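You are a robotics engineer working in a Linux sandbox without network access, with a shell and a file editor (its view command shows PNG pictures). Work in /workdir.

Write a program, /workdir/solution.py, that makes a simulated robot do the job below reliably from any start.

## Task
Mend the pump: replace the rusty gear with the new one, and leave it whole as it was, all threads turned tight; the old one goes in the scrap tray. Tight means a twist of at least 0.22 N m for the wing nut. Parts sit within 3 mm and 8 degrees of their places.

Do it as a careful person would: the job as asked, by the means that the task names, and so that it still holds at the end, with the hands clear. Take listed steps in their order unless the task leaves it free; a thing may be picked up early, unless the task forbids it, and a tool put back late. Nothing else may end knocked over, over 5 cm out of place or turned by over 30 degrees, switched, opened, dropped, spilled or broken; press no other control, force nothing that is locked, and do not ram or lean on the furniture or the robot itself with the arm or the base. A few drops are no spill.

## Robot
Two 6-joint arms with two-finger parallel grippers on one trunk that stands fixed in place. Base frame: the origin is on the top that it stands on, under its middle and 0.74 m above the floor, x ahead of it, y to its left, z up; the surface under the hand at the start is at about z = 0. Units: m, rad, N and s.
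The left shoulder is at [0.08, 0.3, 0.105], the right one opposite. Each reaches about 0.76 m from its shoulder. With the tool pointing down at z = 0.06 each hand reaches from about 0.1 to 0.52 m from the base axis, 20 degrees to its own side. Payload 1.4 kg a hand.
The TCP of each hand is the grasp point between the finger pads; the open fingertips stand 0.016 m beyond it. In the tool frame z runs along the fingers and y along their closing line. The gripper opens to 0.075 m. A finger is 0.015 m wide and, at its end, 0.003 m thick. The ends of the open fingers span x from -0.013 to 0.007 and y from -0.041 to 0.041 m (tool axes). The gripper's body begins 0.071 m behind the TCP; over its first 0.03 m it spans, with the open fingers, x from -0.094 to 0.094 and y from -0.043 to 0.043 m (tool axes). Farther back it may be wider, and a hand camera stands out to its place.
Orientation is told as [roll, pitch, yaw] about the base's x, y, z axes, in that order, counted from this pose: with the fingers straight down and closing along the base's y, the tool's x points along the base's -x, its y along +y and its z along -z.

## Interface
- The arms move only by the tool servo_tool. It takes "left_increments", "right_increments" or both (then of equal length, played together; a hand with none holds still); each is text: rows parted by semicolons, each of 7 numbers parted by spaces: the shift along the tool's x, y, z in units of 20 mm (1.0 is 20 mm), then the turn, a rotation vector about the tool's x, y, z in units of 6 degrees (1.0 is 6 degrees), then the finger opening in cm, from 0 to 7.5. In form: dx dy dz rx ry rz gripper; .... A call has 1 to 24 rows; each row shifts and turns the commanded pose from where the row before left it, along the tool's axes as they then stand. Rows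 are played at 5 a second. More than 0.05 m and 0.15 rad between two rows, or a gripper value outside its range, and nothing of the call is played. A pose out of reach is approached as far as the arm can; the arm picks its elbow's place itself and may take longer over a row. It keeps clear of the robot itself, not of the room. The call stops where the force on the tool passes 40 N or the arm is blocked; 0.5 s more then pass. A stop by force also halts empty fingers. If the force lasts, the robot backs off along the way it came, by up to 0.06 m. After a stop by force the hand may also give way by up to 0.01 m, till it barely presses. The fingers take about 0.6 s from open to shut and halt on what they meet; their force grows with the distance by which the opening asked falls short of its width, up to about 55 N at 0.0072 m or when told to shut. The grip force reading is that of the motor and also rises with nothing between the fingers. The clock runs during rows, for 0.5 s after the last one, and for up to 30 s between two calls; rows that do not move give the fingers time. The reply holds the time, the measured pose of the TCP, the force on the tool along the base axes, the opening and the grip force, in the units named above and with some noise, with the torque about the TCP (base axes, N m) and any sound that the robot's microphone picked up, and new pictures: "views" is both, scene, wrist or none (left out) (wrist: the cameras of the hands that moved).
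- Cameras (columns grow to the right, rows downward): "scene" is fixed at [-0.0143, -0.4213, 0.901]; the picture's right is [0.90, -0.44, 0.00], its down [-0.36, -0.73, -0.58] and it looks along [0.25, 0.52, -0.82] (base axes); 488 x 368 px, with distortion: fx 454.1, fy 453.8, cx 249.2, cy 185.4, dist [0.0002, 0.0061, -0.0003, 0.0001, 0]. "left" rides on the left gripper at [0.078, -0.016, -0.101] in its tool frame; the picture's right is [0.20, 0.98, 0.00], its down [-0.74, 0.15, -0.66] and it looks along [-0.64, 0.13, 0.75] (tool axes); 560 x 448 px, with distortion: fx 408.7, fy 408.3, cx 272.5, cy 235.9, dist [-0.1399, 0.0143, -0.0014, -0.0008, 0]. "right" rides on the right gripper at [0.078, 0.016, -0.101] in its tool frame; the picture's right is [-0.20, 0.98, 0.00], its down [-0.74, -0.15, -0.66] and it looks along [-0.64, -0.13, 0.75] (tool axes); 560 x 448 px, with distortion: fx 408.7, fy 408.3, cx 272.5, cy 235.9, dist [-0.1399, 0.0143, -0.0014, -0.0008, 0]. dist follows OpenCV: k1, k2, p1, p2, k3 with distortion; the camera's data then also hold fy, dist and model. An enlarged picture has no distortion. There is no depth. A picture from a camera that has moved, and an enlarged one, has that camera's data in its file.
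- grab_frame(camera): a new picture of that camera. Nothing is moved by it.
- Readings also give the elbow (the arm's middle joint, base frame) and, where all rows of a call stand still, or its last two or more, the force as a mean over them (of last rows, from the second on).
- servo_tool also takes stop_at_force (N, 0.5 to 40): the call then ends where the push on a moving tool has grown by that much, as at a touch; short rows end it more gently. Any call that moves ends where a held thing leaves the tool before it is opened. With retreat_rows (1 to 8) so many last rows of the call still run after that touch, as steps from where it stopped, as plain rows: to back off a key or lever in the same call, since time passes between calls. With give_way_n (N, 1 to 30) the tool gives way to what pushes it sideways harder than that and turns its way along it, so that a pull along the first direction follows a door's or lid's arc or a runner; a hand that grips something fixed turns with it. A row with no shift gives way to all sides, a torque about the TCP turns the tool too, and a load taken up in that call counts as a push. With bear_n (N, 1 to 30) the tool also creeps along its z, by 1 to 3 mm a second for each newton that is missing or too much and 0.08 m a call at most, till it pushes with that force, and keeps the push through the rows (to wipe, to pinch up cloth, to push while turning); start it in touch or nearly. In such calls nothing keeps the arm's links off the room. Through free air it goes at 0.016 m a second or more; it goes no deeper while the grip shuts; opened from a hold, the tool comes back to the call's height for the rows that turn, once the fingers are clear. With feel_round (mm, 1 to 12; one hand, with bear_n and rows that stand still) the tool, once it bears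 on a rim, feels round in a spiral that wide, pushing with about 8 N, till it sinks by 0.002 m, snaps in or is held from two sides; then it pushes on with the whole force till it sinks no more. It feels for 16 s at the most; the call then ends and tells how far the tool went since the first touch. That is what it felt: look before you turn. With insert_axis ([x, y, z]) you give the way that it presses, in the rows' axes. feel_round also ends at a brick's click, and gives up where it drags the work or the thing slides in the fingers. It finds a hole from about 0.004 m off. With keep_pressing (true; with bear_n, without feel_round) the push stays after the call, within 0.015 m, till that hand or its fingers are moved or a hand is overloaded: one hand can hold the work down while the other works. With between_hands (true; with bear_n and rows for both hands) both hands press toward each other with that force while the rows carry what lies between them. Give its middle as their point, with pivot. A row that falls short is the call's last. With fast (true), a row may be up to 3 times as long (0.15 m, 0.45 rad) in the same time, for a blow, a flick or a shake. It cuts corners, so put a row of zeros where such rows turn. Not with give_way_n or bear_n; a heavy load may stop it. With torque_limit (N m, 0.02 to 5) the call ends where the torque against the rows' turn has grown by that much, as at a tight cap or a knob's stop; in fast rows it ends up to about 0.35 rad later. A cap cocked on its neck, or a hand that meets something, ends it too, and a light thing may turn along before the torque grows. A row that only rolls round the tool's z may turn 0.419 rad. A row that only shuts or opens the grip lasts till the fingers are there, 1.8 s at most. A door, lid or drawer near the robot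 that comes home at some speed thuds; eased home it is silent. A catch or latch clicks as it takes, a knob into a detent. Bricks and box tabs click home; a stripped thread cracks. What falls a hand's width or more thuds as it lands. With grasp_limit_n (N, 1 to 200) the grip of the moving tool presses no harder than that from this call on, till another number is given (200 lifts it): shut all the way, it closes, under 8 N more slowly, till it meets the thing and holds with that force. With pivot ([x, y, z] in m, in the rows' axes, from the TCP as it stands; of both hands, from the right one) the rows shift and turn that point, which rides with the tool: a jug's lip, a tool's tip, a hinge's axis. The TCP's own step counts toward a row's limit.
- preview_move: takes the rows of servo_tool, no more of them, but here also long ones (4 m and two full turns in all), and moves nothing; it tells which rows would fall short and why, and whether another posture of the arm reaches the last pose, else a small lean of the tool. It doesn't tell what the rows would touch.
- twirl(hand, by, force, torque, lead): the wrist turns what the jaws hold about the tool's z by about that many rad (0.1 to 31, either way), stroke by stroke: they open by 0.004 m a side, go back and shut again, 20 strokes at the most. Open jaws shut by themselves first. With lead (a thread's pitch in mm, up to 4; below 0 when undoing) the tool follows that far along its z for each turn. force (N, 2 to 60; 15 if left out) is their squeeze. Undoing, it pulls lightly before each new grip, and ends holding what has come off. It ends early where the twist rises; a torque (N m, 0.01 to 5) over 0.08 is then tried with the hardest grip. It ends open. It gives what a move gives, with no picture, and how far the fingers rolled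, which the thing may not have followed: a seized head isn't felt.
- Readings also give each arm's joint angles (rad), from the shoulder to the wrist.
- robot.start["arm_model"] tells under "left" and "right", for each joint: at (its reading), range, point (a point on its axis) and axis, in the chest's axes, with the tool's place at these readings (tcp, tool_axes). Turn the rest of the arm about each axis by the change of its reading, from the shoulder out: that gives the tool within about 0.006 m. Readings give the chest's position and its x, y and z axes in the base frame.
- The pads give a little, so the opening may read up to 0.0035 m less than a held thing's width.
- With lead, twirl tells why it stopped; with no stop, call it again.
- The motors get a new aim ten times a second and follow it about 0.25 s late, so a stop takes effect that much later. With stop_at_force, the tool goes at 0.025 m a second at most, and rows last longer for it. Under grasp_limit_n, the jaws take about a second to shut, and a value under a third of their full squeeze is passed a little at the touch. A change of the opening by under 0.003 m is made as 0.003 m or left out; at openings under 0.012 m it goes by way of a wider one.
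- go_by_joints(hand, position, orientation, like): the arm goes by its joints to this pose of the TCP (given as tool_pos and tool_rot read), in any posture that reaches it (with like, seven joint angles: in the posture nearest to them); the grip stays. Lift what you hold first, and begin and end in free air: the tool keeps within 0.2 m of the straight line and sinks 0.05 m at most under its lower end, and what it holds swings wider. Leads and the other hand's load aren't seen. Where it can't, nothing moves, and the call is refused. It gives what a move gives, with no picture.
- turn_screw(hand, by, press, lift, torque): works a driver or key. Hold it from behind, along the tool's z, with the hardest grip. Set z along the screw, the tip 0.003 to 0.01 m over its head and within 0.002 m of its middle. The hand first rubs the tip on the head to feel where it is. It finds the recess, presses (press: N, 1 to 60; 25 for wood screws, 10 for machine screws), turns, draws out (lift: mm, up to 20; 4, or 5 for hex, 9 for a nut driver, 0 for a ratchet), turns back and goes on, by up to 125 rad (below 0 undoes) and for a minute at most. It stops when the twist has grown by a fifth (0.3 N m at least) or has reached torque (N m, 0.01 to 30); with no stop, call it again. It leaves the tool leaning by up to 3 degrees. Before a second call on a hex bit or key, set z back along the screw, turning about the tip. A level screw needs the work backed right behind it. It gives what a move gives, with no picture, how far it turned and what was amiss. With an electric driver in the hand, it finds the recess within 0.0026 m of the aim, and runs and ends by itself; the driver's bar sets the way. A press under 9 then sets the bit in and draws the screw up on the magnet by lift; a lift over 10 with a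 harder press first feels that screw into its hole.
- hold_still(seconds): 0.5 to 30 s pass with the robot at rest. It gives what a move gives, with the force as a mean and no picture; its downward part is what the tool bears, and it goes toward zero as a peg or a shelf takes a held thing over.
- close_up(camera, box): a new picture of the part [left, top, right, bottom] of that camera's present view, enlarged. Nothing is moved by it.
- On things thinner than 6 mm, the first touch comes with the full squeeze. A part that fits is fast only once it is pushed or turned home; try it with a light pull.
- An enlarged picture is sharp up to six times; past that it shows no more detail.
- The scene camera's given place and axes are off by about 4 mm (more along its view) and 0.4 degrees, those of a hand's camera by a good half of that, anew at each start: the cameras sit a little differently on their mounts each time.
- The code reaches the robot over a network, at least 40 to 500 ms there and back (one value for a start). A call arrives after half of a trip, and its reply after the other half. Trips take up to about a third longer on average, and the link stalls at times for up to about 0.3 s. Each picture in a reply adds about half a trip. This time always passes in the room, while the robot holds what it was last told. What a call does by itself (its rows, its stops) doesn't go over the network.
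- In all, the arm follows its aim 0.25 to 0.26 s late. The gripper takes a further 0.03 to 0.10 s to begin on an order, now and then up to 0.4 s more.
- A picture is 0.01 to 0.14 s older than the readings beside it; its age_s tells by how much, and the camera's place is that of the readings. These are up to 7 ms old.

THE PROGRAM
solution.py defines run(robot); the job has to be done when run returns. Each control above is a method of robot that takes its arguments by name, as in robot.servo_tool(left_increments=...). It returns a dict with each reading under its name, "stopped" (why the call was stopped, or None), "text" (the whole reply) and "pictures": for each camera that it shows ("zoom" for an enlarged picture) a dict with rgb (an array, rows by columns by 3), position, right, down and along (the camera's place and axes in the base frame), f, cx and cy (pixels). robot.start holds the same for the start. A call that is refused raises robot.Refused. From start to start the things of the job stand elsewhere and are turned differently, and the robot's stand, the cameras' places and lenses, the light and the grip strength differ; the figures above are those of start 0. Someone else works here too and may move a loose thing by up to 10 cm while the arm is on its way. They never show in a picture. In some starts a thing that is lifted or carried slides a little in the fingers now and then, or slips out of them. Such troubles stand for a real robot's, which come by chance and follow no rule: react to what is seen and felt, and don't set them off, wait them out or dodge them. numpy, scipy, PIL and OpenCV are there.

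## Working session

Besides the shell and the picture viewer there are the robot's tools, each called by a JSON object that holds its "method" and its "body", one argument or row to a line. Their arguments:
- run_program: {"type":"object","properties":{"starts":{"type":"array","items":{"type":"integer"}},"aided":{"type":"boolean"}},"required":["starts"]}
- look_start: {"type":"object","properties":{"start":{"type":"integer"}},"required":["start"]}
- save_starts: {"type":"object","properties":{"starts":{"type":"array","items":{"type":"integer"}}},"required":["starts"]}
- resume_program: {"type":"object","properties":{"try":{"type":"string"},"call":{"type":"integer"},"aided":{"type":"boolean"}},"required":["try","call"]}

Start 0 reads:
t: 0.0
left_tool_pos: [0.3069, 0.2976, 0.1347]
left_tool_rot: [-0.003, 0.0, 0.007]
left_force: [-0.3, 0.2, -0.9]
left_ft_torque: [0.01, -0.04, 0.02]
left_width: 0.075
left_gripper_force: 0.0
left_joint angles: [0.005, 0.072, 0.0, 1.712, 1.358, 1.567, 0.012]
left_elbow: [0.099, 0.3, 0.368]
right_tool_pos: [0.3992, -0.2976, 0.1306]
right_tool_rot: [0.005, -0.007, -0.005]
right_force: [-1.4, 0.7, -0.2]
right_ft_torque: [0.02, -0.01, -0.01]
right_width: 0.075
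right_gripper_force: 0.0
right_joint angles: [0.003, 0.433, 0.0, 1.272, 1.428, 1.566, 0.009]
right_elbow: [0.1911, -0.299, 0.345]
chest position: [0.0, -0.0, 0.105]
chest axes: [[1.0, 0.0, 0.0], [0.0, 1.0, 0.0], [0.0, 0.0, 1.0]]
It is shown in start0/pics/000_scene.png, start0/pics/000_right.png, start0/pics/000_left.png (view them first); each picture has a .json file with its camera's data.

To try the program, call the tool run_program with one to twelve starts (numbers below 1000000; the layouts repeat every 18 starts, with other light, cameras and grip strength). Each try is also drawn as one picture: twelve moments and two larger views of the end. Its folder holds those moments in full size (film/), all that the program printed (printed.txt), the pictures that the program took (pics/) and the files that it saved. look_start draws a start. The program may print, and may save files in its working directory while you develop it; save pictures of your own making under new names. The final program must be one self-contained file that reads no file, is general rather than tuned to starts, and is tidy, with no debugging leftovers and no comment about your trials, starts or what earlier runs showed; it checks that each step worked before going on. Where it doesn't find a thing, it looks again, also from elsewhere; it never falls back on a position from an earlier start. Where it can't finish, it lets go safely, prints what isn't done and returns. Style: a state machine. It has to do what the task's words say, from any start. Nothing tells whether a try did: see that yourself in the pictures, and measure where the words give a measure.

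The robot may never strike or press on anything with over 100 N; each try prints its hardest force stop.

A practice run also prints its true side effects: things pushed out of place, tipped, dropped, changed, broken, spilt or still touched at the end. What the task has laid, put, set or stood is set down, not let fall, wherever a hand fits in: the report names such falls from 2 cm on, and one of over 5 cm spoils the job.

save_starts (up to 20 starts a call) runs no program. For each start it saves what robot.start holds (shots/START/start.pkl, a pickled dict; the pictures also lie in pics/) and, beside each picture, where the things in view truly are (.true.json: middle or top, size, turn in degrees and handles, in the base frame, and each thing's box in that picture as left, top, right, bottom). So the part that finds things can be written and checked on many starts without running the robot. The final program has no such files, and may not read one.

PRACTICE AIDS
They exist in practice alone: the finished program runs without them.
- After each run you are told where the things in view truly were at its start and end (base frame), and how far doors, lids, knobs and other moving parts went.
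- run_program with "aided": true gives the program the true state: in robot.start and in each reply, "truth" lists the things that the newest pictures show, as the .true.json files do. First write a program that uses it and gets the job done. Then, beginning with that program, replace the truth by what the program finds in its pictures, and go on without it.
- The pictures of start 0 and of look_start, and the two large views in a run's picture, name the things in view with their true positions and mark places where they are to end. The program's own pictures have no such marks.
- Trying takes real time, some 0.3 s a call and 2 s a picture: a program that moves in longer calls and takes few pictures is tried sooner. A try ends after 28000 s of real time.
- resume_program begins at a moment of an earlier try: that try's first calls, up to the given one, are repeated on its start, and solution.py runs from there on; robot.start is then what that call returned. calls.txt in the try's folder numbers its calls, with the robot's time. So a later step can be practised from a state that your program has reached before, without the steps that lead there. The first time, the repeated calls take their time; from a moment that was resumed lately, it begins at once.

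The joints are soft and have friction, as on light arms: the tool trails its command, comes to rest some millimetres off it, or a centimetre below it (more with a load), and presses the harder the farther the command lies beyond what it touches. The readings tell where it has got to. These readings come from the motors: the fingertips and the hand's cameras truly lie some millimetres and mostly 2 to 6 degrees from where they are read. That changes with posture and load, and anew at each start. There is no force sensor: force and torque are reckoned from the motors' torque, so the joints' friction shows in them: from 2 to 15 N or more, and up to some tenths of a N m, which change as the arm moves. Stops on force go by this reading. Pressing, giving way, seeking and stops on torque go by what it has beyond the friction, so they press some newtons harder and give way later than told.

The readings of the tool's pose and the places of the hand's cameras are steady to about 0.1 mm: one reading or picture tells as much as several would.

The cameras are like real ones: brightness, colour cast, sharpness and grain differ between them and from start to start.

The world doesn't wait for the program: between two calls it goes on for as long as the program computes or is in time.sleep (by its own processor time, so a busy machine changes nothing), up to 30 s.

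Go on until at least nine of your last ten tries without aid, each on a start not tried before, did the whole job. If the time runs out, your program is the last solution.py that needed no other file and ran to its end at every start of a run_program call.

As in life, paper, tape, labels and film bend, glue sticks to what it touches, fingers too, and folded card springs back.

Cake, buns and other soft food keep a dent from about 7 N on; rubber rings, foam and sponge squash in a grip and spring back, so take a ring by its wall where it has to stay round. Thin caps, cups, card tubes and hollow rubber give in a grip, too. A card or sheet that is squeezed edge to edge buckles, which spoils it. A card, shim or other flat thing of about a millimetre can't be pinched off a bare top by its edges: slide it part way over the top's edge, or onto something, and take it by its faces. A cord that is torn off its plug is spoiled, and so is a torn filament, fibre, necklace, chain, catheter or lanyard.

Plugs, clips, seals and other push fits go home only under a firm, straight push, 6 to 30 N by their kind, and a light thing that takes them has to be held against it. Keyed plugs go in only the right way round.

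```bash
cd /workdir; ls -laR . | head -50; cat start0/pics/*.json; nproc; free -g; python3 -V
```

```text
.:
total 16
drwxr-xr-x  4 agent agent 4096 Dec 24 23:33 .
drwxr-xr-x 22 root  root  4096 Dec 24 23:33 ..
drwxr-xr-x  2 agent agent 4096 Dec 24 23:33 pics
drwxr-xr-x  3 agent agent 4096 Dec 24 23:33 start0

./pics:
total 8
drwxr-xr-x 2 agent agent 4096 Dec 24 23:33 .
drwxr-xr-x 4 agent agent 4096 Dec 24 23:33 ..

./start0:
total 12
drwxr-xr-x 3 agent agent 4096 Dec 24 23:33 .
drwxr-xr-x 4 agent agent 4096 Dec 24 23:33 ..
drwxr-xr-x 2 agent agent 4096 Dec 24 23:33 pics

./start0/pics:
total 872
drwxr-xr-x 2 agent agent   4096 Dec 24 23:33 .
drwxr-xr-x 3 agent agent   4096 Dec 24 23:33 ..
-rw-r--r-- 1 agent agent    277 Jan  1  1970 000_left.json
-rw-r--r-- 1 agent agent 289078 Jan  1  1970 000_left.png
-rw-r--r-- 1 agent agent    279 Jan  1  1970 000_right.json
-rw-r--r-- 1 agent agent 296644 Jan  1  1970 000_right.png
-rw-r--r-- 1 agent agent    277 Jan  1  1970 000_scene.json
-rw-r--r-- 1 agent agent 281987 Jan  1  1970 000_scene.png
{"position": [0.23, 0.2816, 0.2358], "right": [-0.2091, 0.9778, -0.0026], "down": [0.7382, 0.1597, 0.6555], "along": [0.6414, 0.1351, -0.7552], "f": 408.7, "cx": 272.5, "cy": 235.9, "fy": 408.3, "dist": [-0.1399, 0.0143, -0.0014, -0.0008, 0], "model": "radial", "age_s": 0.117}{"position": [0.3205, -0.2811, 0.2309], "right": [0.2077, 0.9781, 0.0067], "down": [0.7337, -0.1603, 0.6604], "along": [0.647, -0.1322, -0.7509], "f": 408.7, "cx": 272.5, "cy": 235.9, "fy": 408.3, "dist": [-0.1399, 0.0143, -0.0014, -0.0008, 0], "model": "radial", "age_s": 0.097}{"position": [-0.0143, -0.4213, 0.901], "right": [0.8986, -0.4388, 0.0], "down": [-0.3588, -0.7348, -0.5756], "along": [0.2526, 0.5173, -0.8177], "f": 454.1, "cx": 249.2, "cy": 185.4, "fy":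 453.8, "dist": [0.0002, 0.0061, -0.0003, 0.0001, 0], "model": "radial", "age_s": 0.116}2
               total        used        free      shared  buff/cache   available
Mem:               3           0           3           0           0           3
Swap:              0           0           0
Python 3.13.15
```

View /workdir/start0/pics/000_scene.png

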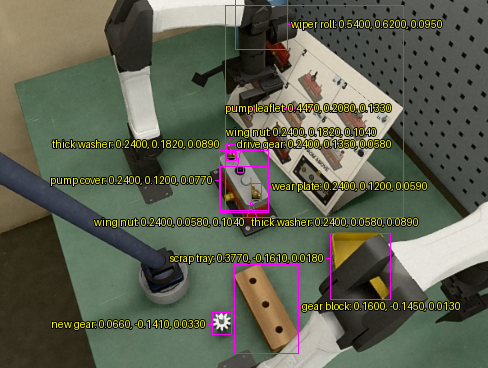

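View /workdir/start0/pics/000_right.png

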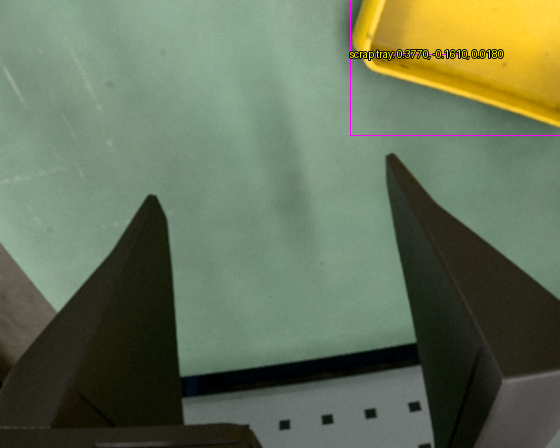

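View /workdir/start0/pics/000_left.png

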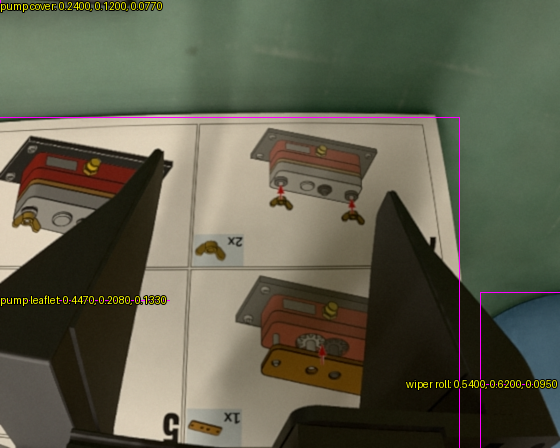

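{"method": "save_starts", "body": {
  "starts": [0,1,2,3,4,5,6,7,8,9,10,11,12,13,14,15,16,17]
}}

```text
shots/0: start.pkl, pics/000_scene.true.json, pics/000_right.true.json, pics/000_left.true.json
shots/1: start.pkl, pics/000_scene.true.json, pics/000_right.true.json, pics/000_left.true.json
shots/2: start.pkl, pics/000_scene.true.json, pics/000_right.true.json, pics/000_left.true.json
shots/3: start.pkl, pics/000_scene.true.json, pics/000_right.true.json, pics/000_left.true.json
shots/4: start.pkl, pics/000_scene.true.json, pics/000_right.true.json, pics/000_left.true.json
shots/5: start.pkl, pics/000_scene.true.json, pics/000_right.true.json, pics/000_left.true.json
shots/6: start.pkl, pics/000_scene.true.json, pics/000_right.true.json, pics/000_left.true.json
shots/7: start.pkl, pics/000_scene.true.json, pics/000_right.true.json, pics/000_left.true.json
shots/8: start.pkl, pics/000_scene.true.json, pics/000_right.true.json, pics/000_left.true.json
shots/9: start.pkl, pics/000_scene.true.json, pics/000_right.true.json, pics/000_left.true.json
shots/10: start.pkl, pics/000_scene.true.json, pics/000_right.true.json, pics/000_left.true.json
shots/11: start.pkl, pics/000_scene.true.json, pics/000_right.true.json, pics/000_left.true.json
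shots/12: start.pkl, pics/000_scene.true.json, pics/000_right.true.json, pics/000_left.true.json
shots/13: start.pkl, pics/000_scene.true.json, pics/000_right.true.json, pics/000_left.true.json
shots/14: start.pkl, pics/000_scene.true.json, pics/000_right.true.json, pics/000_left.true.json
shots/15: start.pkl, pics/000_scene.true.json, pics/000_right.true.json, pics/000_left.true.json
shots/16: start.pkl, pics/000_scene.true.json, pics/000_right.true.json, pics/000_left.true.json
shots/17: start.pkl, pics/000_scene.true.json, pics/000_right.true.json, pics/000_left.true.json
```

{"method": "look_start", "body": {
  "start": 1
}}

```text
t: 0.0
left_tool_pos: [0.3986, 0.2975, 0.1322]
left_tool_rot: [-0.005, -0.003, 0.003]
left_force: [-0.8, 0.2, 0.1]
left_ft_torque: [-0.03, 0.03, 0.02]
left_width: 0.0751
left_gripper_force: 0.1
left_joint angles: [0.005, 0.433, 0.0, 1.265, 1.438, 1.567, 0.009]
left_elbow: [0.1908, 0.2991, 0.3449]
right_tool_pos: [0.3988, -0.2975, 0.1309]
right_tool_rot: [0.005, -0.004, -0.005]
right_force: [0.5, 0.1, -0.4]
right_ft_torque: [-0.03, -0.01, -0.03]
right_width: 0.0751
right_gripper_force: 0.1
right_joint angles: [0.003, 0.433, 0.0, 1.271, 1.433, 1.566, 0.01]
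right_elbow: [0.1912, -0.299, 0.3451]
chest position: [0.0, -0.0001, 0.105]
chest axes: [[1.0, 0.0, 0.0], [0.0, 1.0, 0.0], [0.0, 0.0, 1.0]]
pictures: runs/002_start1/pics/000_scene.png, runs/002_start1/pics/000_right.png, runs/002_start1/pics/000_left.png
```

```bash
cd /workdir; ls shots/0 shots/0/pics; cat shots/0/pics/000_scene.true.json; python3 -c "
import pickle
d=pickle.load(open('shots/0/start.pkl','rb'))
for k,v in d.items():
    if k=='pictures':
        for c,p in v.items(): print(c,{kk:(vv.shape if kk=='rgb' else vv) for kk,vv in p.items()})
    else: print(k,repr(v))
"; pip list 2>/dev/null
```

```text
shots/0:
pics
start.pkl

shots/0/pics:
000_left.json
000_left.png
000_left.true.json
000_right.json
000_right.png
000_right.true.json
000_scene.json
000_scene.png
000_scene.true.json
{"time_s": 0.0, "things": [{"name": "drive gear", "centre": [0.24, 0.135, 0.058], "size": [0.036, 0.034, 0.082], "yaw": -90.0, "tilt": 0, "foot_top_z": [0.017, 0.099], "box": [237, 166, 243, 172]}, {"name": "new gear", "centre": [0.066, -0.141, 0.033], "size": [0.036, 0.034, 0.065], "yaw": -76.0, "tilt": 0, "foot_top_z": [0.0, 0.065], "box": [212, 312, 231, 334]}, {"name": "wear plate", "centre": [0.24, 0.12, 0.059], "size": [0.15, 0.056, 0.008], "yaw": -90.0, "tilt": 0, "foot_top_z": [0.055, 0.063], "box": [220, 166, 268, 212]}, {"name": "pump cover", "centre": [0.24, 0.12, 0.077], "size": [0.15, 0.056, 0.027], "yaw": -90.0, "tilt": 0, "foot_top_z": [0.063, 0.09], "box": [219, 150, 268, 210]}, {"name": "thick washer", "centre": [0.24, 0.182, 0.089], "size": [0.022, 0.022, 0.008], "yaw": -90.0, "tilt": 0, "foot_top_z": [0.085, 0.093], "box": [226, 152, 236, 160]}, {"name": "thick washer", "centre": [0.24, 0.058, 0.089], "size": [0.022, 0.022, 0.008], "yaw": -90.0, "tilt": 0, "foot_top_z":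 [0.085, 0.093], "box": [251, 193, 261, 201]}, {"name": "wing nut", "centre": [0.24, 0.182, 0.104], "size": [0.039, 0.016, 0.021], "yaw": -90.0, "tilt": 0, "foot_top_z": [0.093, 0.114], "box": [226, 144, 235, 157]}, {"name": "wing nut", "centre": [0.24, 0.058, 0.104], "size": [0.039, 0.016, 0.021], "yaw": -90.0, "tilt": 0, "foot_top_z": [0.093, 0.114], "box": [251, 183, 261, 199]}, {"name": "pump leaflet", "centre": [0.447, 0.208, 0.133], "size": [0.42, 0.193, 0.265], "yaw": -81.0, "tilt": 0, "foot_top_z": [0.0, 0.265], "box": [225, 5, 403, 217]}, {"name": "scrap tray", "centre": [0.377, -0.161, 0.018], "size": [0.15, 0.11, 0.035], "yaw": -117.0, "tilt": 0, "foot_top_z": [0.0, 0.035], "box": [330, 233, 390, 299]}, {"name": "gear block", "centre": [0.16, -0.145, 0.013], "size": [0.17, 0.06, 0.026], "yaw": -90.0, "tilt": 0, "foot_top_z": [0.0, 0.026], "box": [234, 264, 298, 353]}, {"name": "wiper roll", "centre": [0.54, 0.62, 0.095], "size": [0.15, 0.15, 0.19], "yaw": -90.0, "tilt": 0, "foot_top_z": [0.0, 0.19], "box": [235, -5, 287, 49]}]}stopped None
text 't: 0.0\nleft_tool_pos: [0.3069, 0.2976, 0.1347]\nleft_tool_rot: [-0.003, 0.0, 0.007]\nleft_force: [-0.3, 0.2, -0.9]\nleft_ft_torque: [0.01, -0.04, 0.02]\nleft_width: 0.075\nleft_gripper_force: 0.0\nleft_joint angles: [0.005, 0.072, 0.0, 1.712, 1.358, 1.567, 0.012]\nleft_elbow: [0.099, 0.3, 0.368]\nright_tool_pos: [0.3992, -0.2976, 0.1306]\nright_tool_rot: [0.005, -0.007, -0.005]\nright_force: [-1.4, 0.7, -0.2]\nright_ft_torque: [0.02, -0.01, -0.01]\nright_width: 0.075\nright_gripper_force: 0.0\nright_joint angles: [0.003, 0.433, 0.0, 1.272, 1.428, 1.566, 0.009]\nright_elbow: [0.1911, -0.299, 0.345]\nchest position: [0.0, -0.0, 0.105]\nchest axes: [[1.0, 0.0, 0.0], [0.0, 1.0, 0.0], [0.0, 0.0, 1.0]]'
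t 0.0
left_tool_pos [0.3069, 0.2976, 0.1347]
left_tool_rot [-0.003, 0.0, 0.007]
left_force [-0.3, 0.2, -0.9]
left_ft_torque [0.01, -0.04, 0.02]
left_width 0.075
left_gripper_force 0.0
left_joint angles [0.005, 0.072, 0.0, 1.712, 1.358, 1.567, 0.012]
left_elbow [0.099, 0.3, 0.368]
right_tool_pos [0.3992, -0.2976, 0.1306]
right_tool_rot [0.005, -0.007, -0.005]
right_force [-1.4, 0.7, -0.2]
right_ft_torque [0.02, -0.01, -0.01]
right_width 0.075
right_gripper_force 0.0
right_joint angles [0.003, 0.433, 0.0, 1.272, 1.428, 1.566, 0.009]
right_elbow [0.1911, -0.299, 0.345]
chest position [0.0, -0.0, 0.105]
chest axes [[1.0, 0.0, 0.0], [0.0, 1.0, 0.0], [0.0, 0.0, 1.0]]
scene {'position': array([-0.0143, -0.4213,  0.901 ]), 'right': array([ 0.8986, -0.4388,  0.    ]), 'down': array([-0.3588, -0.7348, -0.5756]), 'along': array([ 0.2526,  0.5173, -0.8177]), 'f': 454.1, 'cx': 249.2, 'cy': 185.4, 'fy': 453.8, 'dist': array([ 0.0002,  0.0061, -0.0003,  0.0001,  0.    ]), 'model': 'radial', 'age_s': 0.116, 'rgb': (368, 488, 3)}
right {'position': array([ 0.3205, -0.2811,  0.2309]), 'right': array([0.2077, 0.9781, 0.0067]), 'down': array([ 0.7337, -0.1603,  0.6604]), 'along': array([ 0.647 , -0.1322, -0.7509]), 'f': 408.7, 'cx': 272.5, 'cy': 235.9, 'fy': 408.3, 'dist': array([-0.1399,  0.0143, -0.0014, -0.0008,  0.    ]), 'model': 'radial', 'age_s': 0.097, 'rgb': (448, 560, 3)}
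left {'position': array([0.23  , 0.2816, 0.2358]), 'right': array([-0.2091,  0.9778, -0.0026]), 'down': array([0.7382, 0.1597, 0.6555]), 'along': array([ 0.6414,  0.1351, -0.7552]), 'f': 408.7, 'cx': 272.5, 'cy': 235.9, 'fy': 408.3, 'dist': array([-0.1399,  0.0143, -0.0014, -0.0008,  0.    ]), 'model': 'radial', 'age_s': 0.117, 'rgb': (448, 560, 3)}
arm_model {'left': {'at': [0.00506, 0.07121, 0.0, 1.71287, 1.35752, 1.56765, 0.01152], 'range': [[-2.58309, 3.01942], [-1.53589, 2.05949], [0.0, 0.0], [0.03491, 3.05433], [-1.53589, 1.53589], [0.03491, 3.10669], [-2.05949, 2.05949]], 'point': [[0.06, 0.3, -0.0409], [0.08, 0.2999, 0.0], [0.08, 0.2999, 0.0], [0.0988, 0.2998, 0.2634], [0.3509, 0.2985, 0.2702], [0.3904, 0.2983, 0.1962], [0.3509, 0.2984, 0.1609]], 'axis': [[0.0, 0.0, -1.0], [0.005, 1.0, 0.0], [0.0, 0.0, 0.0], [0.005, 1.0, 0.0], [0.005, 1.0, 0.0], [1.0, -0.005, 0.0001], [-0.0001, 0.0032, 1.0]], 'slides': [False, False, False, False, False, False, False], 'tcp': [0.3069, 0.2977, 0.0299], 'tool_axes': [[-1.0, -0.0066, -0.0001], [-0.0066, 1.0, -0.0032], [0.0001, -0.0032, -1.0]]}, 'right': {'at': [0.00384, 0.43267, 0.0, 1.27304, 1.42838, 1.56539, 0.00838], 'range': [[-2.58309, 3.01942], [-1.53589, 2.05949], [0.0, 0.0], [0.03491, 3.05433], [-1.53589, 1.53589], [0.03491, 3.10669], [-2.05949, 2.05949]], 'point': [[0.06, -0.3, -0.0409], [0.08, -0.2999, 0.0], [0.08, -0.2999, 0.0], [0.1907, -0.2995, 0.2397], [0.4415, -0.2985, 0.2662], [0.4816, -0.2984, 0.1925], [0.4423, -0.2984, 0.1569]], 'axis': [[0.0, 0.0, 1.0], [-0.0038, 1.0, 0.0], [0.0, 0.0, 0.0], [-0.0038, 1.0, 0.0], [-0.0038, 1.0, 0.0], [-1.0, -0.0038, -0.0075], [0.0075, 0.0054, -1.0]], 'slides': [False, False, False, False, False, False, False], 'tcp': [0.3993, -0.2975, 0.0256], 'tool_axes': [[-1.0, 0.0046, -0.0075],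 [0.0046, 1.0, 0.0054], [0.0075, 0.0054, -1.0]]}}
```

View /workdir/runs/002_start1/pics/000_scene.png

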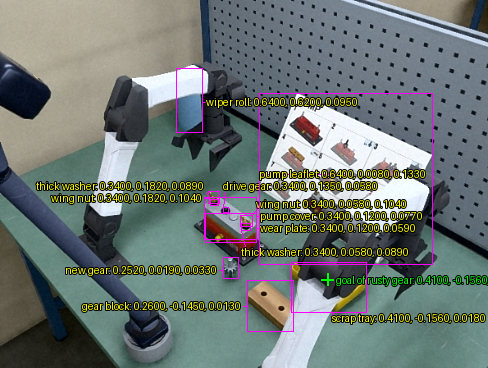

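```bash
cd /workdir; mkdir -p tmp; python3 -c "
import pickle,json,numpy as np,cv2
ims=[]
for s in range(18):
    d=pickle.load(open(f'shots/{s}/start.pkl','rb'))
    p=d['pictures']['scene']
    print('---',s,'cam',p['position'],p['along'],p['f'],p['rgb'].shape,d['left_tool_pos'],d['right_tool_pos'], d['chest position'])
    seen={}
    for c in ['scene','left','right']:
        for t in json.load(open(f'shots/{s}/pics/000_{c}.true.json'))['things']:
            seen[(t['name'],tuple(t['centre']))]=t
    for k,t in seen.items():
        print('   ',t['name'],t['centre'],t['size'],t['yaw'],{kk:v for kk,v in t.items() if kk not in('name','centre','size','yaw','tilt','foot_top_z','box')})
    im=p['rgb'][:,:,::-1].copy(); cv2.putText(im,str(s),(5,25),0,1,(0,255,255),2); ims.append(cv2.resize(im,(488,368)))
for i in range(2):
    cv2.imwrite(f'tmp/m{i}.png',np.vstack([np.hstack(ims[i*9+r*3:i*9+r*3+3]) for r in range(3)]))
"
```

```text
--- 0 cam [-0.0143 -0.4213  0.901 ] [ 0.2526  0.5173 -0.8177] 454.1 (368, 488, 3) [0.3069, 0.2976, 0.1347] [0.3992, -0.2976, 0.1306] [0.0, -0.0, 0.105]
    drive gear [0.24, 0.135, 0.058] [0.036, 0.034, 0.082] -90.0 {}
    new gear [0.066, -0.141, 0.033] [0.036, 0.034, 0.065] -76.0 {}
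    wear plate [0.24, 0.12, 0.059] [0.15, 0.056, 0.008] -90.0 {}
    pump cover [0.24, 0.12, 0.077] [0.15, 0.056, 0.027] -90.0 {}
    thick washer [0.24, 0.182, 0.089] [0.022, 0.022, 0.008] -90.0 {}
    thick washer [0.24, 0.058, 0.089] [0.022, 0.022, 0.008] -90.0 {}
    wing nut [0.24, 0.182, 0.104] [0.039, 0.016, 0.021] -90.0 {}
    wing nut [0.24, 0.058, 0.104] [0.039, 0.016, 0.021] -90.0 {}
    pump leaflet [0.447, 0.208, 0.133] [0.42, 0.193, 0.265] -81.0 {}
    scrap tray [0.377, -0.161, 0.018] [0.15, 0.11, 0.035] -117.0 {}
    gear block [0.16, -0.145, 0.013] [0.17, 0.06, 0.026] -90.0 {}
    wiper roll [0.54, 0.62, 0.095] [0.15, 0.15, 0.19] -90.0 {}
--- 1 cam [-0.2811 -0.6151  0.9564] [ 0.5294  0.566  -0.6319] 502.6 (368, 488, 3) [0.3986, 0.2975, 0.1322] [0.3988, -0.2975, 0.1309] [0.0, -0.0001, 0.105]Traceback (most recent call last):
  File "<string>", line 11, in <module>
    seen[(t['name'],tuple(t['centre']))]=t
                          ~^^^^^^^^^^
KeyError: 'centre'
```

View /workdir/tmp/m0.png

```text
The path /workdir/tmp/m0.png does not exist. Please provide a valid path.
```

View /workdir/tmp/m1.png

```text
The path /workdir/tmp/m1.png does not exist. Please provide a valid path.
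```

```bash
cd /workdir; mkdir -p tmp; python3 -c "
import pickle,json,numpy as np,cv2
ims=[]
for s in range(18):
    d=pickle.load(open(f'shots/{s}/start.pkl','rb'))
    p=d['pictures']['scene']
    print('---',s,'cam',p['position'],p['along'],p['f'],d['left_tool_pos'],d['right_tool_pos'])
    seen={}
    for c in ['scene','left','right']:
        for t in json.load(open(f'shots/{s}/pics/000_{c}.true.json'))['things']:
            if 'centre' not in t:
                if s==1: print('    ??',t)
                continue
            seen[(t['name'],tuple(t['centre']))]=t
    for k,t in seen.items():
        if t['name'] in ('thick washer','wear plate','wiper roll'): continue
        print('   ',t['name'],t['centre'],t['size'] if t['name'] not in ('wing nut',) else '',t['yaw'])
    im=p['rgb'][:,:,::-1].copy(); cv2.putText(im,str(s),(5,25),0,1,(0,255,255),2); ims.append(cv2.resize(im,(488,368)))
for i in range(2):
    cv2.imwrite(f'tmp/m{i}.png',np.vstack([np.hstack(ims[i*9+r*3:i*9+r*3+3]) for r in range(3)]))
"
```

```text
--- 0 cam [-0.0143 -0.4213  0.901 ] [ 0.2526  0.5173 -0.8177] 454.1 [0.3069, 0.2976, 0.1347] [0.3992, -0.2976, 0.1306]
    drive gear [0.24, 0.135, 0.058] [0.036, 0.034, 0.082] -90.0
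    new gear [0.066, -0.141, 0.033] [0.036, 0.034, 0.065] -76.0
    pump cover [0.24, 0.12, 0.077] [0.15, 0.056, 0.027] -90.0
    wing nut [0.24, 0.182, 0.104]  -90.0
    wing nut [0.24, 0.058, 0.104]  -90.0
    pump leaflet [0.447, 0.208, 0.133] [0.42, 0.193, 0.265] -81.0
    scrap tray [0.377, -0.161, 0.018] [0.15, 0.11, 0.035] -117.0
    gear block [0.16, -0.145, 0.013] [0.17, 0.06, 0.026] -90.0
--- 1 cam [-0.2811 -0.6151  0.9564] [ 0.5294  0.566  -0.6319] 502.6 [0.3986, 0.2975, 0.1322] [0.3988, -0.2975, 0.1309]
    ?? {'name': 'scrap', 'top': [0.41, -0.156, 0.004], 'size': [0.144, 0.104], 'yaw': -93.0}
    ?? {'name': 'scrap', 'top': [0.41, -0.156, 0.004], 'size': [0.144, 0.104], 'yaw': -93.0}
    ?? {'name': 'scrap', 'top': [0.41, -0.156, 0.004], 'size': [0.144, 0.104], 'yaw': -93.0}
    drive gear [0.34, 0.135, 0.058] [0.036, 0.034, 0.082] -90.0
    new gear [0.252, 0.019, 0.033] [0.036, 0.034, 0.065] 174.0
    pump cover [0.34, 0.12, 0.077] [0.15, 0.056, 0.027] -90.0
    wing nut [0.34, 0.182, 0.104]  -90.0
    wing nut [0.34, 0.058, 0.104]  -90.0
    scrap tray [0.41, -0.156, 0.018] [0.15, 0.11, 0.035] -93.0
    gear block [0.26, -0.145, 0.013] [0.17, 0.06, 0.026] -90.0
    pump leaflet [0.64, 0.008, 0.133] [0.42, 0.193, 0.265] -88.0
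--- 2 cam [-0.0401  0.7633  0.4962] [ 0.4783 -0.7683 -0.4255] 502.6 [0.3982, 0.2982, 0.1318] [0.3986, -0.2982, 0.1311]
    drive gear [0.34, 0.235, 0.058] [0.036, 0.034, 0.082] -90.0
    new gear [0.305, -0.041, 0.017] [0.036, 0.034, 0.065] 69.0
    pump cover [0.34, 0.22, 0.077] [0.15, 0.056, 0.027] -90.0
    wing nut [0.34, 0.282, 0.104]  -90.0
    wing nut [0.34, 0.158, 0.104]  -90.0
    pump leaflet [0.594, 0.219, 0.133] [0.42, 0.193, 0.265] -85.0
    scrap tray [0.393, -0.015, 0.018] [0.15, 0.11, 0.035] -77.0
    gear block [0.224, -0.052, 0.013] [0.17, 0.06, 0.026] -101.0
--- 3 cam [-0.4058 -0.6645  0.9042] [ 0.5993  0.578  -0.5538] 502.6 [0.3971, 0.2973, 0.1321] [0.3997, -0.298, 0.131]
    new gear [0.186, 0.187, 0.033] [0.036, 0.034, 0.065] 130.0
    pump cover [0.34, 0.12, 0.077] [0.15, 0.056, 0.027] -90.0
    wing nut [0.34, 0.182, 0.104]  -90.0
    wing nut [0.34, 0.058, 0.104]  -90.0
    pump leaflet [0.552, 0.201, 0.133] [0.42, 0.193, 0.265] -100.0
    scrap tray [0.421, -0.149, 0.018] [0.15, 0.11, 0.035] -63.0
    gear block [0.26, -0.145, 0.013] [0.17, 0.06, 0.026] -90.0
--- 4 cam [-0.3557 -0.2661  0.7183] [ 0.7394  0.3889 -0.5496] 502.6 [0.3986, 0.2973, 0.1296] [0.3989, -0.2978, 0.1311]
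    drive gear [0.34, 0.185, 0.058] [0.036, 0.034, 0.082] -90.0
    new gear [0.161, 0.139, 0.033] [0.036, 0.034, 0.065] 154.0
    pump cover [0.34, 0.17, 0.077] [0.15, 0.056, 0.027] -90.0
    wing nut [0.34, 0.232, 0.104]  -90.0
    wing nut [0.34, 0.108, 0.104]  -90.0
    pump leaflet [0.576, 0.283, 0.133] [0.42, 0.193, 0.265] -108.0
    scrap tray [0.404, -0.135, 0.018] [0.15, 0.11, 0.035] -84.0
    gear block [0.26, -0.095, 0.013] [0.17, 0.06, 0.026] -90.0
--- 5 cam [-0.3237  0.5907  1.0796] [ 0.5161 -0.4487 -0.7296] 502.6 [0.3986, 0.2976, 0.1328] [0.3991, -0.2976, 0.1311]
    drive gear [0.29, 0.085, 0.058] [0.036, 0.034, 0.082] -90.0
    new gear [0.172, 0.055, 0.033] [0.036, 0.034, 0.065] 0.0
    pump cover [0.29, 0.07, 0.077] [0.15, 0.056, 0.027] -90.0
    wing nut [0.29, 0.132, 0.104]  -90.0
    wing nut [0.29, 0.008, 0.104]  -90.0
    pump leaflet [0.509, 0.182, 0.133] [0.42, 0.193, 0.265] -86.0
    scrap tray [0.364, -0.15, 0.018] [0.15, 0.11, 0.035] -100.0
    gear block [0.21, -0.195, 0.013] [0.17, 0.06, 0.026] -90.0
--- 6 cam [-0.0064 -0.5051  0.7756] [ 0.3765  0.6279 -0.6812] 502.6 [0.3978, 0.2972, 0.1317] [0.399, -0.2971, 0.1308]
    drive gear [0.34, 0.085, 0.058] [0.036, 0.034, 0.082] -90.0
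    new gear [0.435, 0.035, 0.033] [0.036, 0.034, 0.065] -17.0
    pump cover [0.34, 0.07, 0.077] [0.15, 0.056, 0.027] -90.0
    wing nut [0.34, 0.132, 0.104]  -90.0
    wing nut [0.34, 0.008, 0.104]  -90.0
    scrap tray [0.414, -0.174, 0.018] [0.15, 0.11, 0.035] -95.0
    gear block [0.26, -0.195, 0.013] [0.17, 0.06, 0.026] -90.0
    pump leaflet [0.601, 0.131, 0.133] [0.42, 0.193, 0.265] -86.0
--- 7 cam [-0.0541 -0.4014  0.8504] [ 0.4321  0.5381 -0.7237] 502.6 [0.3985, 0.2972, 0.1359] [0.3987, -0.2974, 0.1308]
    drive gear [0.34, 0.135, 0.058] [0.036, 0.034, 0.082] -90.0
    new gear [0.163, 0.101, 0.033] [0.036, 0.034, 0.065] -170.0
    pump cover [0.34, 0.12, 0.077] [0.15, 0.056, 0.027] -90.0
    wing nut [0.34, 0.182, 0.104]  -90.0
    wing nut [0.34, 0.058, 0.104]  -90.0
    scrap tray [0.458, -0.167, 0.018] [0.15, 0.11, 0.035] -67.0
    pump leaflet [0.54, 0.162, 0.133] [0.42, 0.193, 0.265] -87.0
    gear block [0.26, -0.145, 0.013] [0.17, 0.06, 0.026] -90.0
--- 8 cam [-0.0898 -0.0087  0.6311] [ 0.5406 -0.0674 -0.8386] 184.5 [0.3965, 0.2977, 0.1322] [0.3991, -0.2978, 0.1307]
    new gear [0.22, 0.186, 0.033] [0.036, 0.034, 0.065] -95.0
    pump cover [0.34, 0.12, 0.077] [0.15, 0.056, 0.027] -90.0
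    wing nut [0.34, 0.182, 0.104]  -90.0
    wing nut [0.34, 0.058, 0.104]  -90.0
    pump leaflet [0.58, 0.214, 0.133] [0.42, 0.193, 0.265] -84.0
    scrap tray [0.453, -0.137, 0.018] [0.15, 0.11, 0.035] -56.0
    gear block [0.26, -0.145, 0.013] [0.17, 0.06, 0.026] -90.0
--- 9 cam [-0.0764 -0.5278  0.7995] [ 0.372   0.6387 -0.6735] 502.6 [0.3884, 0.2189, 0.132] [0.3978, -0.2977, 0.1308]
    drive gear [0.24, 0.135, 0.058] [0.036, 0.034, 0.082] -90.0
    new gear [0.348, 0.054, 0.033] [0.036, 0.034, 0.065] 14.0
    pump cover [0.24, 0.12, 0.077] [0.15, 0.056, 0.027] -90.0
    wing nut [0.24, 0.182, 0.104]  -90.0
    wing nut [0.24, 0.058, 0.104]  -90.0
    pump leaflet [0.499, 0.2, 0.133] [0.42, 0.193, 0.265] -86.0
    scrap tray [0.295, -0.116, 0.018] [0.15, 0.11, 0.035] -78.0
    gear block [0.16, -0.145, 0.013] [0.17, 0.06, 0.026] -90.0
--- 10 cam [-0.0299 -0.43    0.8653] [ 0.3299  0.6065 -0.7234] 502.6 [0.3985, 0.2975, 0.1344] [0.3972, -0.2978, 0.1316]
    drive gear [0.34, 0.185, 0.058] [0.036, 0.034, 0.082] -90.0
    new gear [0.175, 0.214, 0.033] [0.036, 0.034, 0.065] 41.0
    pump cover [0.34, 0.17, 0.077] [0.15, 0.056, 0.027] -90.0
    wing nut [0.34, 0.232, 0.104]  -90.0
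    wing nut [0.34, 0.108, 0.104]  -90.0
    scrap tray [0.383, -0.095, 0.018] [0.15, 0.11, 0.035] -96.0
    pump leaflet [0.613, 0.163, 0.133] [0.42, 0.193, 0.265] -96.0
    gear block [0.26, -0.095, 0.013] [0.17, 0.06, 0.026] -90.0
--- 11 cam [-0.1534  0.4248  0.7948] [ 0.5081 -0.5323 -0.6771] 502.6 [0.3992, 0.297, 0.1196] [0.3987, -0.2975, 0.1311]
    drive gear [0.34, 0.085, 0.058] [0.036, 0.034, 0.082] -90.0
    new gear [0.202, -0.006, 0.033] [0.036, 0.034, 0.065] 131.0
    pump cover [0.34, 0.07, 0.077] [0.15, 0.056, 0.027] -90.0
    wing nut [0.34, 0.132, 0.104]  -90.0
    wing nut [0.34, 0.008, 0.104]  -90.0
    scrap tray [0.379, -0.235, 0.018] [0.15, 0.11, 0.035] -100.0
    gear block [0.26, -0.195, 0.013] [0.17, 0.06, 0.026] -90.0
    pump leaflet [0.568, -0.015, 0.133] [0.42, 0.193, 0.265] -90.0
--- 12 cam [-0.0376 -0.4825  0.8605] [ 0.2726  0.6216 -0.7344] 502.6 [0.3995, 0.2968, 0.1206] [0.397, -0.2974, 0.1314]
    drive gear [0.34, 0.035, 0.058] [0.036, 0.034, 0.082] -90.0
    new gear [0.37, -0.225, 0.033] [0.036, 0.034, 0.065] 119.0
    pump cover [0.34, 0.02, 0.077] [0.15, 0.056, 0.027] -90.0
    wing nut [0.34, 0.082, 0.104]  -90.0
    wing nut [0.34, -0.042, 0.104]  -90.0
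    pump leaflet [0.55, 0.137, 0.133] [0.42, 0.193, 0.265] -82.0
    scrap tray [0.165, 0.014, 0.018] [0.15, 0.11, 0.035] 122.0
--- 13 cam [-0.3948 -0.214   0.6233] [ 0.829   0.2471 -0.5017] 502.6 [0.3988, 0.2975, 0.1255] [0.2932, -0.3762, 0.1305]
    drive gear [0.336, 0.067, 0.058] [0.036, 0.034, 0.082] -135.0
    new gear [0.429, 0.023, 0.033] [0.036, 0.034, 0.065] -29.0
    pump cover [0.325, 0.057, 0.077] [0.15, 0.056, 0.027] -135.0
    wing nut [0.369, 0.1, 0.104]  -135.0
    wing nut [0.281, 0.013, 0.104]  -135.0
    scrap tray [0.256, -0.12, 0.018] [0.15, 0.11, 0.035] -4.0
    pump leaflet [0.534, -0.145, 0.133] [0.42, 0.193, 0.265] -135.0
    gear block [0.081, -0.074, 0.013] [0.17, 0.06, 0.026] -135.0
--- 14 cam [-0.2993  0.5482  0.6087] [ 0.6677 -0.5768 -0.4707] 502.6 [0.3888, 0.219, 0.1316] [0.3983, -0.2976, 0.1311]
    drive gear [0.29, 0.085, 0.058] [0.036, 0.034, 0.082] -90.0
    new gear [0.297, -0.082, 0.033] [0.036, 0.034, 0.065] 160.0
    pump cover [0.29, 0.07, 0.077] [0.15, 0.056, 0.027] -90.0
    wing nut [0.29, 0.132, 0.104]  -90.0
    wing nut [0.29, 0.008, 0.104]  -90.0
    pump leaflet [0.482, 0.18, 0.133] [0.42, 0.193, 0.265] -88.0
    scrap tray [0.353, -0.206, 0.018] [0.15, 0.11, 0.035] -92.0
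    gear block [0.21, -0.195, 0.013] [0.17, 0.06, 0.026] -90.0
--- 15 cam [-0.2236 -0.3194  0.8206] [ 0.5662  0.4415 -0.6961] 502.6 [0.3997, 0.2974, 0.1187] [0.3987, -0.2973, 0.1309]
    drive gear [0.34, 0.135, 0.058] [0.036, 0.034, 0.082] -90.0
    new gear [0.093, 0.064, 0.033] [0.036, 0.034, 0.065] 132.0
    pump cover [0.34, 0.12, 0.077] [0.15, 0.056, 0.027] -90.0
    wing nut [0.34, 0.182, 0.104]  -90.0
    wing nut [0.34, 0.058, 0.104]  -90.0
    pump leaflet [0.558, 0.209, 0.133] [0.42, 0.193, 0.265] -103.0
    scrap tray [0.441, -0.138, 0.018] [0.15, 0.11, 0.035] -111.0
    gear block [0.26, -0.145, 0.013] [0.17, 0.06, 0.026] -90.0
--- 16 cam [-0.1714 -0.4578  0.7381] [ 0.528   0.6071 -0.5938] 502.6 [0.3992, 0.2972, 0.1199] [0.399, -0.2978, 0.1311]
    drive gear [0.34, 0.135, 0.058] [0.036, 0.034, 0.082] -90.0
    new gear [0.105, 0.079, 0.033] [0.036, 0.034, 0.065] 86.0
    pump cover [0.34, 0.12, 0.077] [0.15, 0.056, 0.027] -90.0
    wing nut [0.34, 0.182, 0.104]  -90.0
    wing nut [0.34, 0.058, 0.104]  -90.0
    pump leaflet [0.543, 0.232, 0.133] [0.42, 0.193, 0.265] -97.0
    scrap tray [0.438, -0.13, 0.018] [0.15, 0.11, 0.035] -79.0
    gear block [0.26, -0.145, 0.013] [0.17, 0.06, 0.026] -90.0
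--- 17 cam [-0.5686 -0.7747  0.4595] [ 0.7287  0.649  -0.2189] 502.6 [0.3984, 0.2971, 0.1318] [0.3995, -0.2975, 0.1308]
    new gear [0.385, -0.01, 0.033] [0.036, 0.034, 0.065] 82.0
    pump cover [0.29, 0.07, 0.077] [0.15, 0.056, 0.027] -90.0
    wing nut [0.29, 0.132, 0.104]  -90.0
    wing nut [0.29, 0.008, 0.104]  -90.0
    scrap tray [0.344, -0.18, 0.018] [0.15, 0.11, 0.035] -111.0
    gear block [0.21, -0.195, 0.013] [0.17, 0.06, 0.026] -90.0
    pump leaflet [0.586, -0.018, 0.133] [0.42, 0.193, 0.265] -92.0
```

View /workdir/tmp/m0.png

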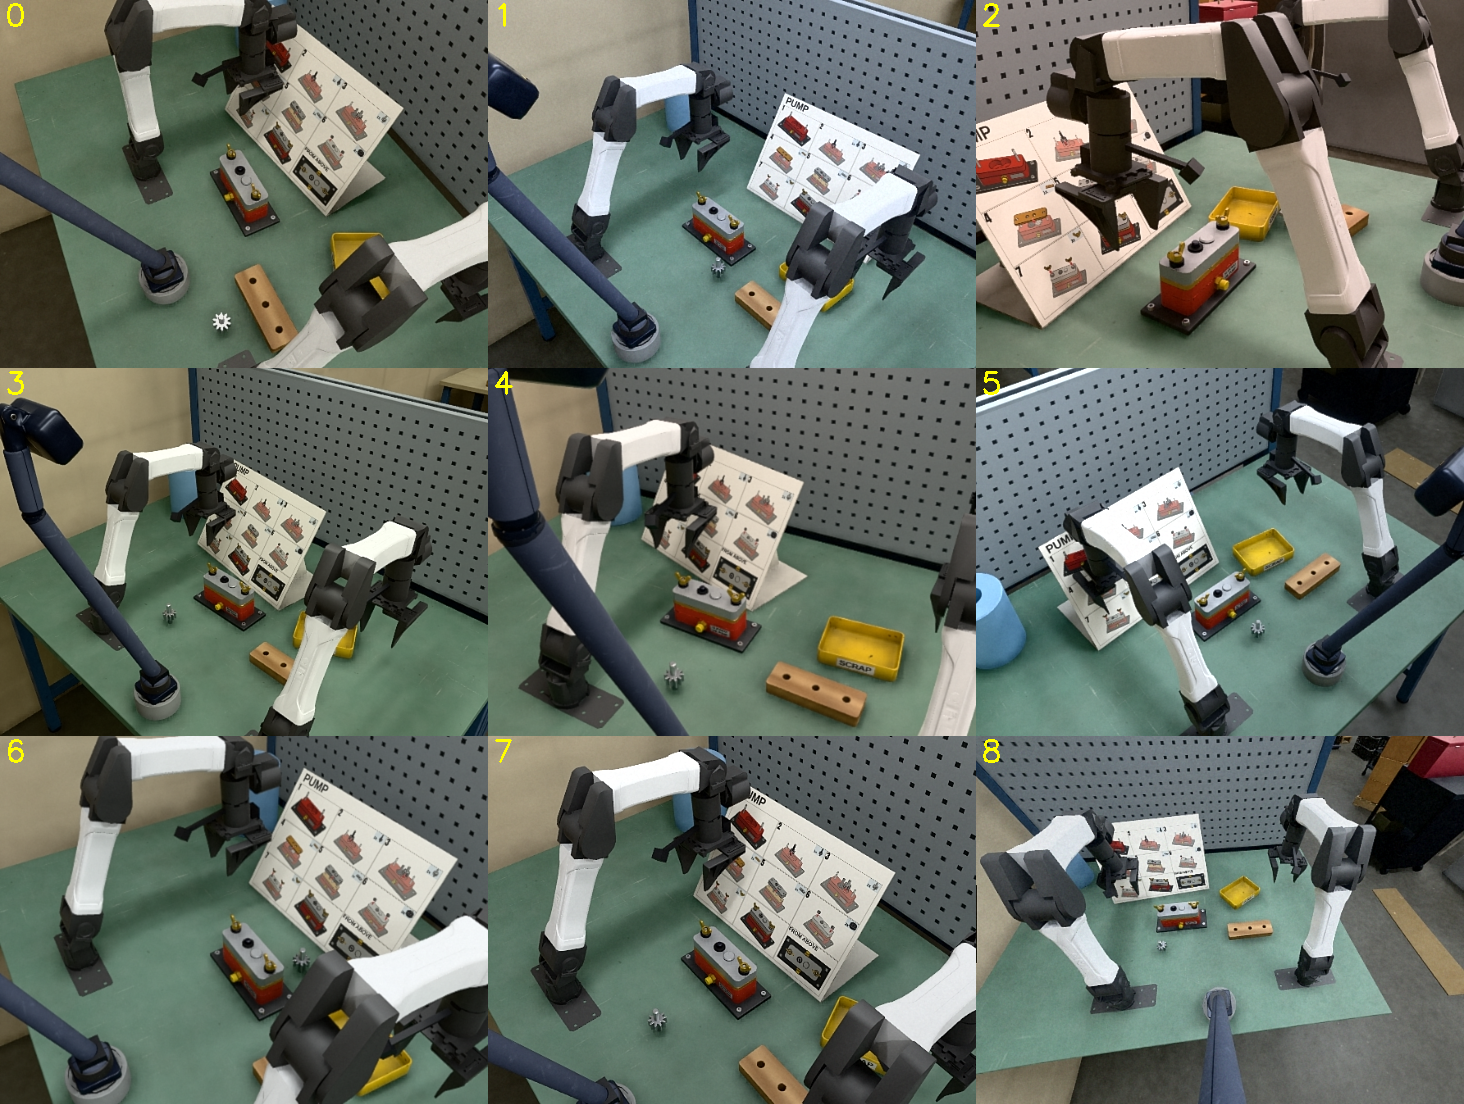

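View /workdir/tmp/m1.png

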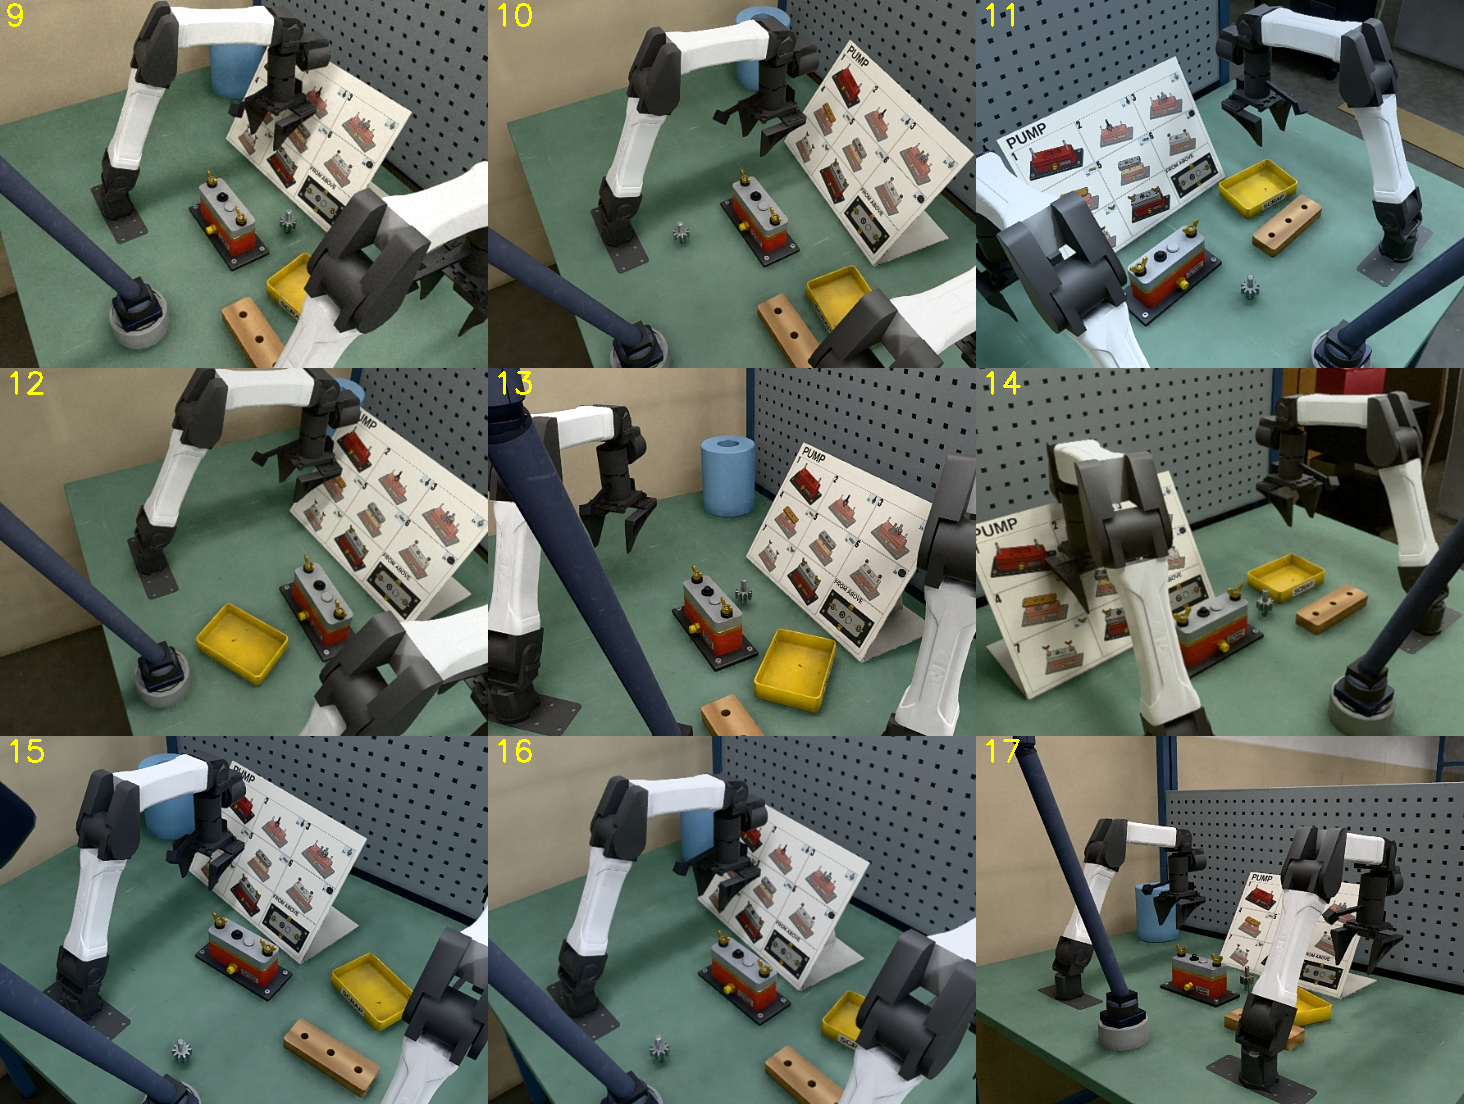

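```bash
cd /workdir; cat > solution.py <<'E'
import cv2, numpy as np
def run(robot):
    def z(name, box, cam='scene'):
        r=robot.close_up(camera=cam, box=box)
        p=r['pictures']['zoom']
        print(name,{k:(v.shape if k=='rgb' else v) for k,v in p.items()})
        print(r['text'])
        cv2.imwrite(name+'.png', p['rgb'][:,:,::-1])
    print([m for m in dir(robot) if not m.startswith('_')])
    z('leaf',[255,65,440,300])
    z('leaf1',[290,70,400,160])
    z('leaf2',[265,120,400,230])
    z('leaf3',[340,110,440,220])
    z('leaf4',[320,200,400,280])
    z('pump',[185,190,280,300])
    z('gear',[235,200,275,250])
E
```

```text
(no output)
```

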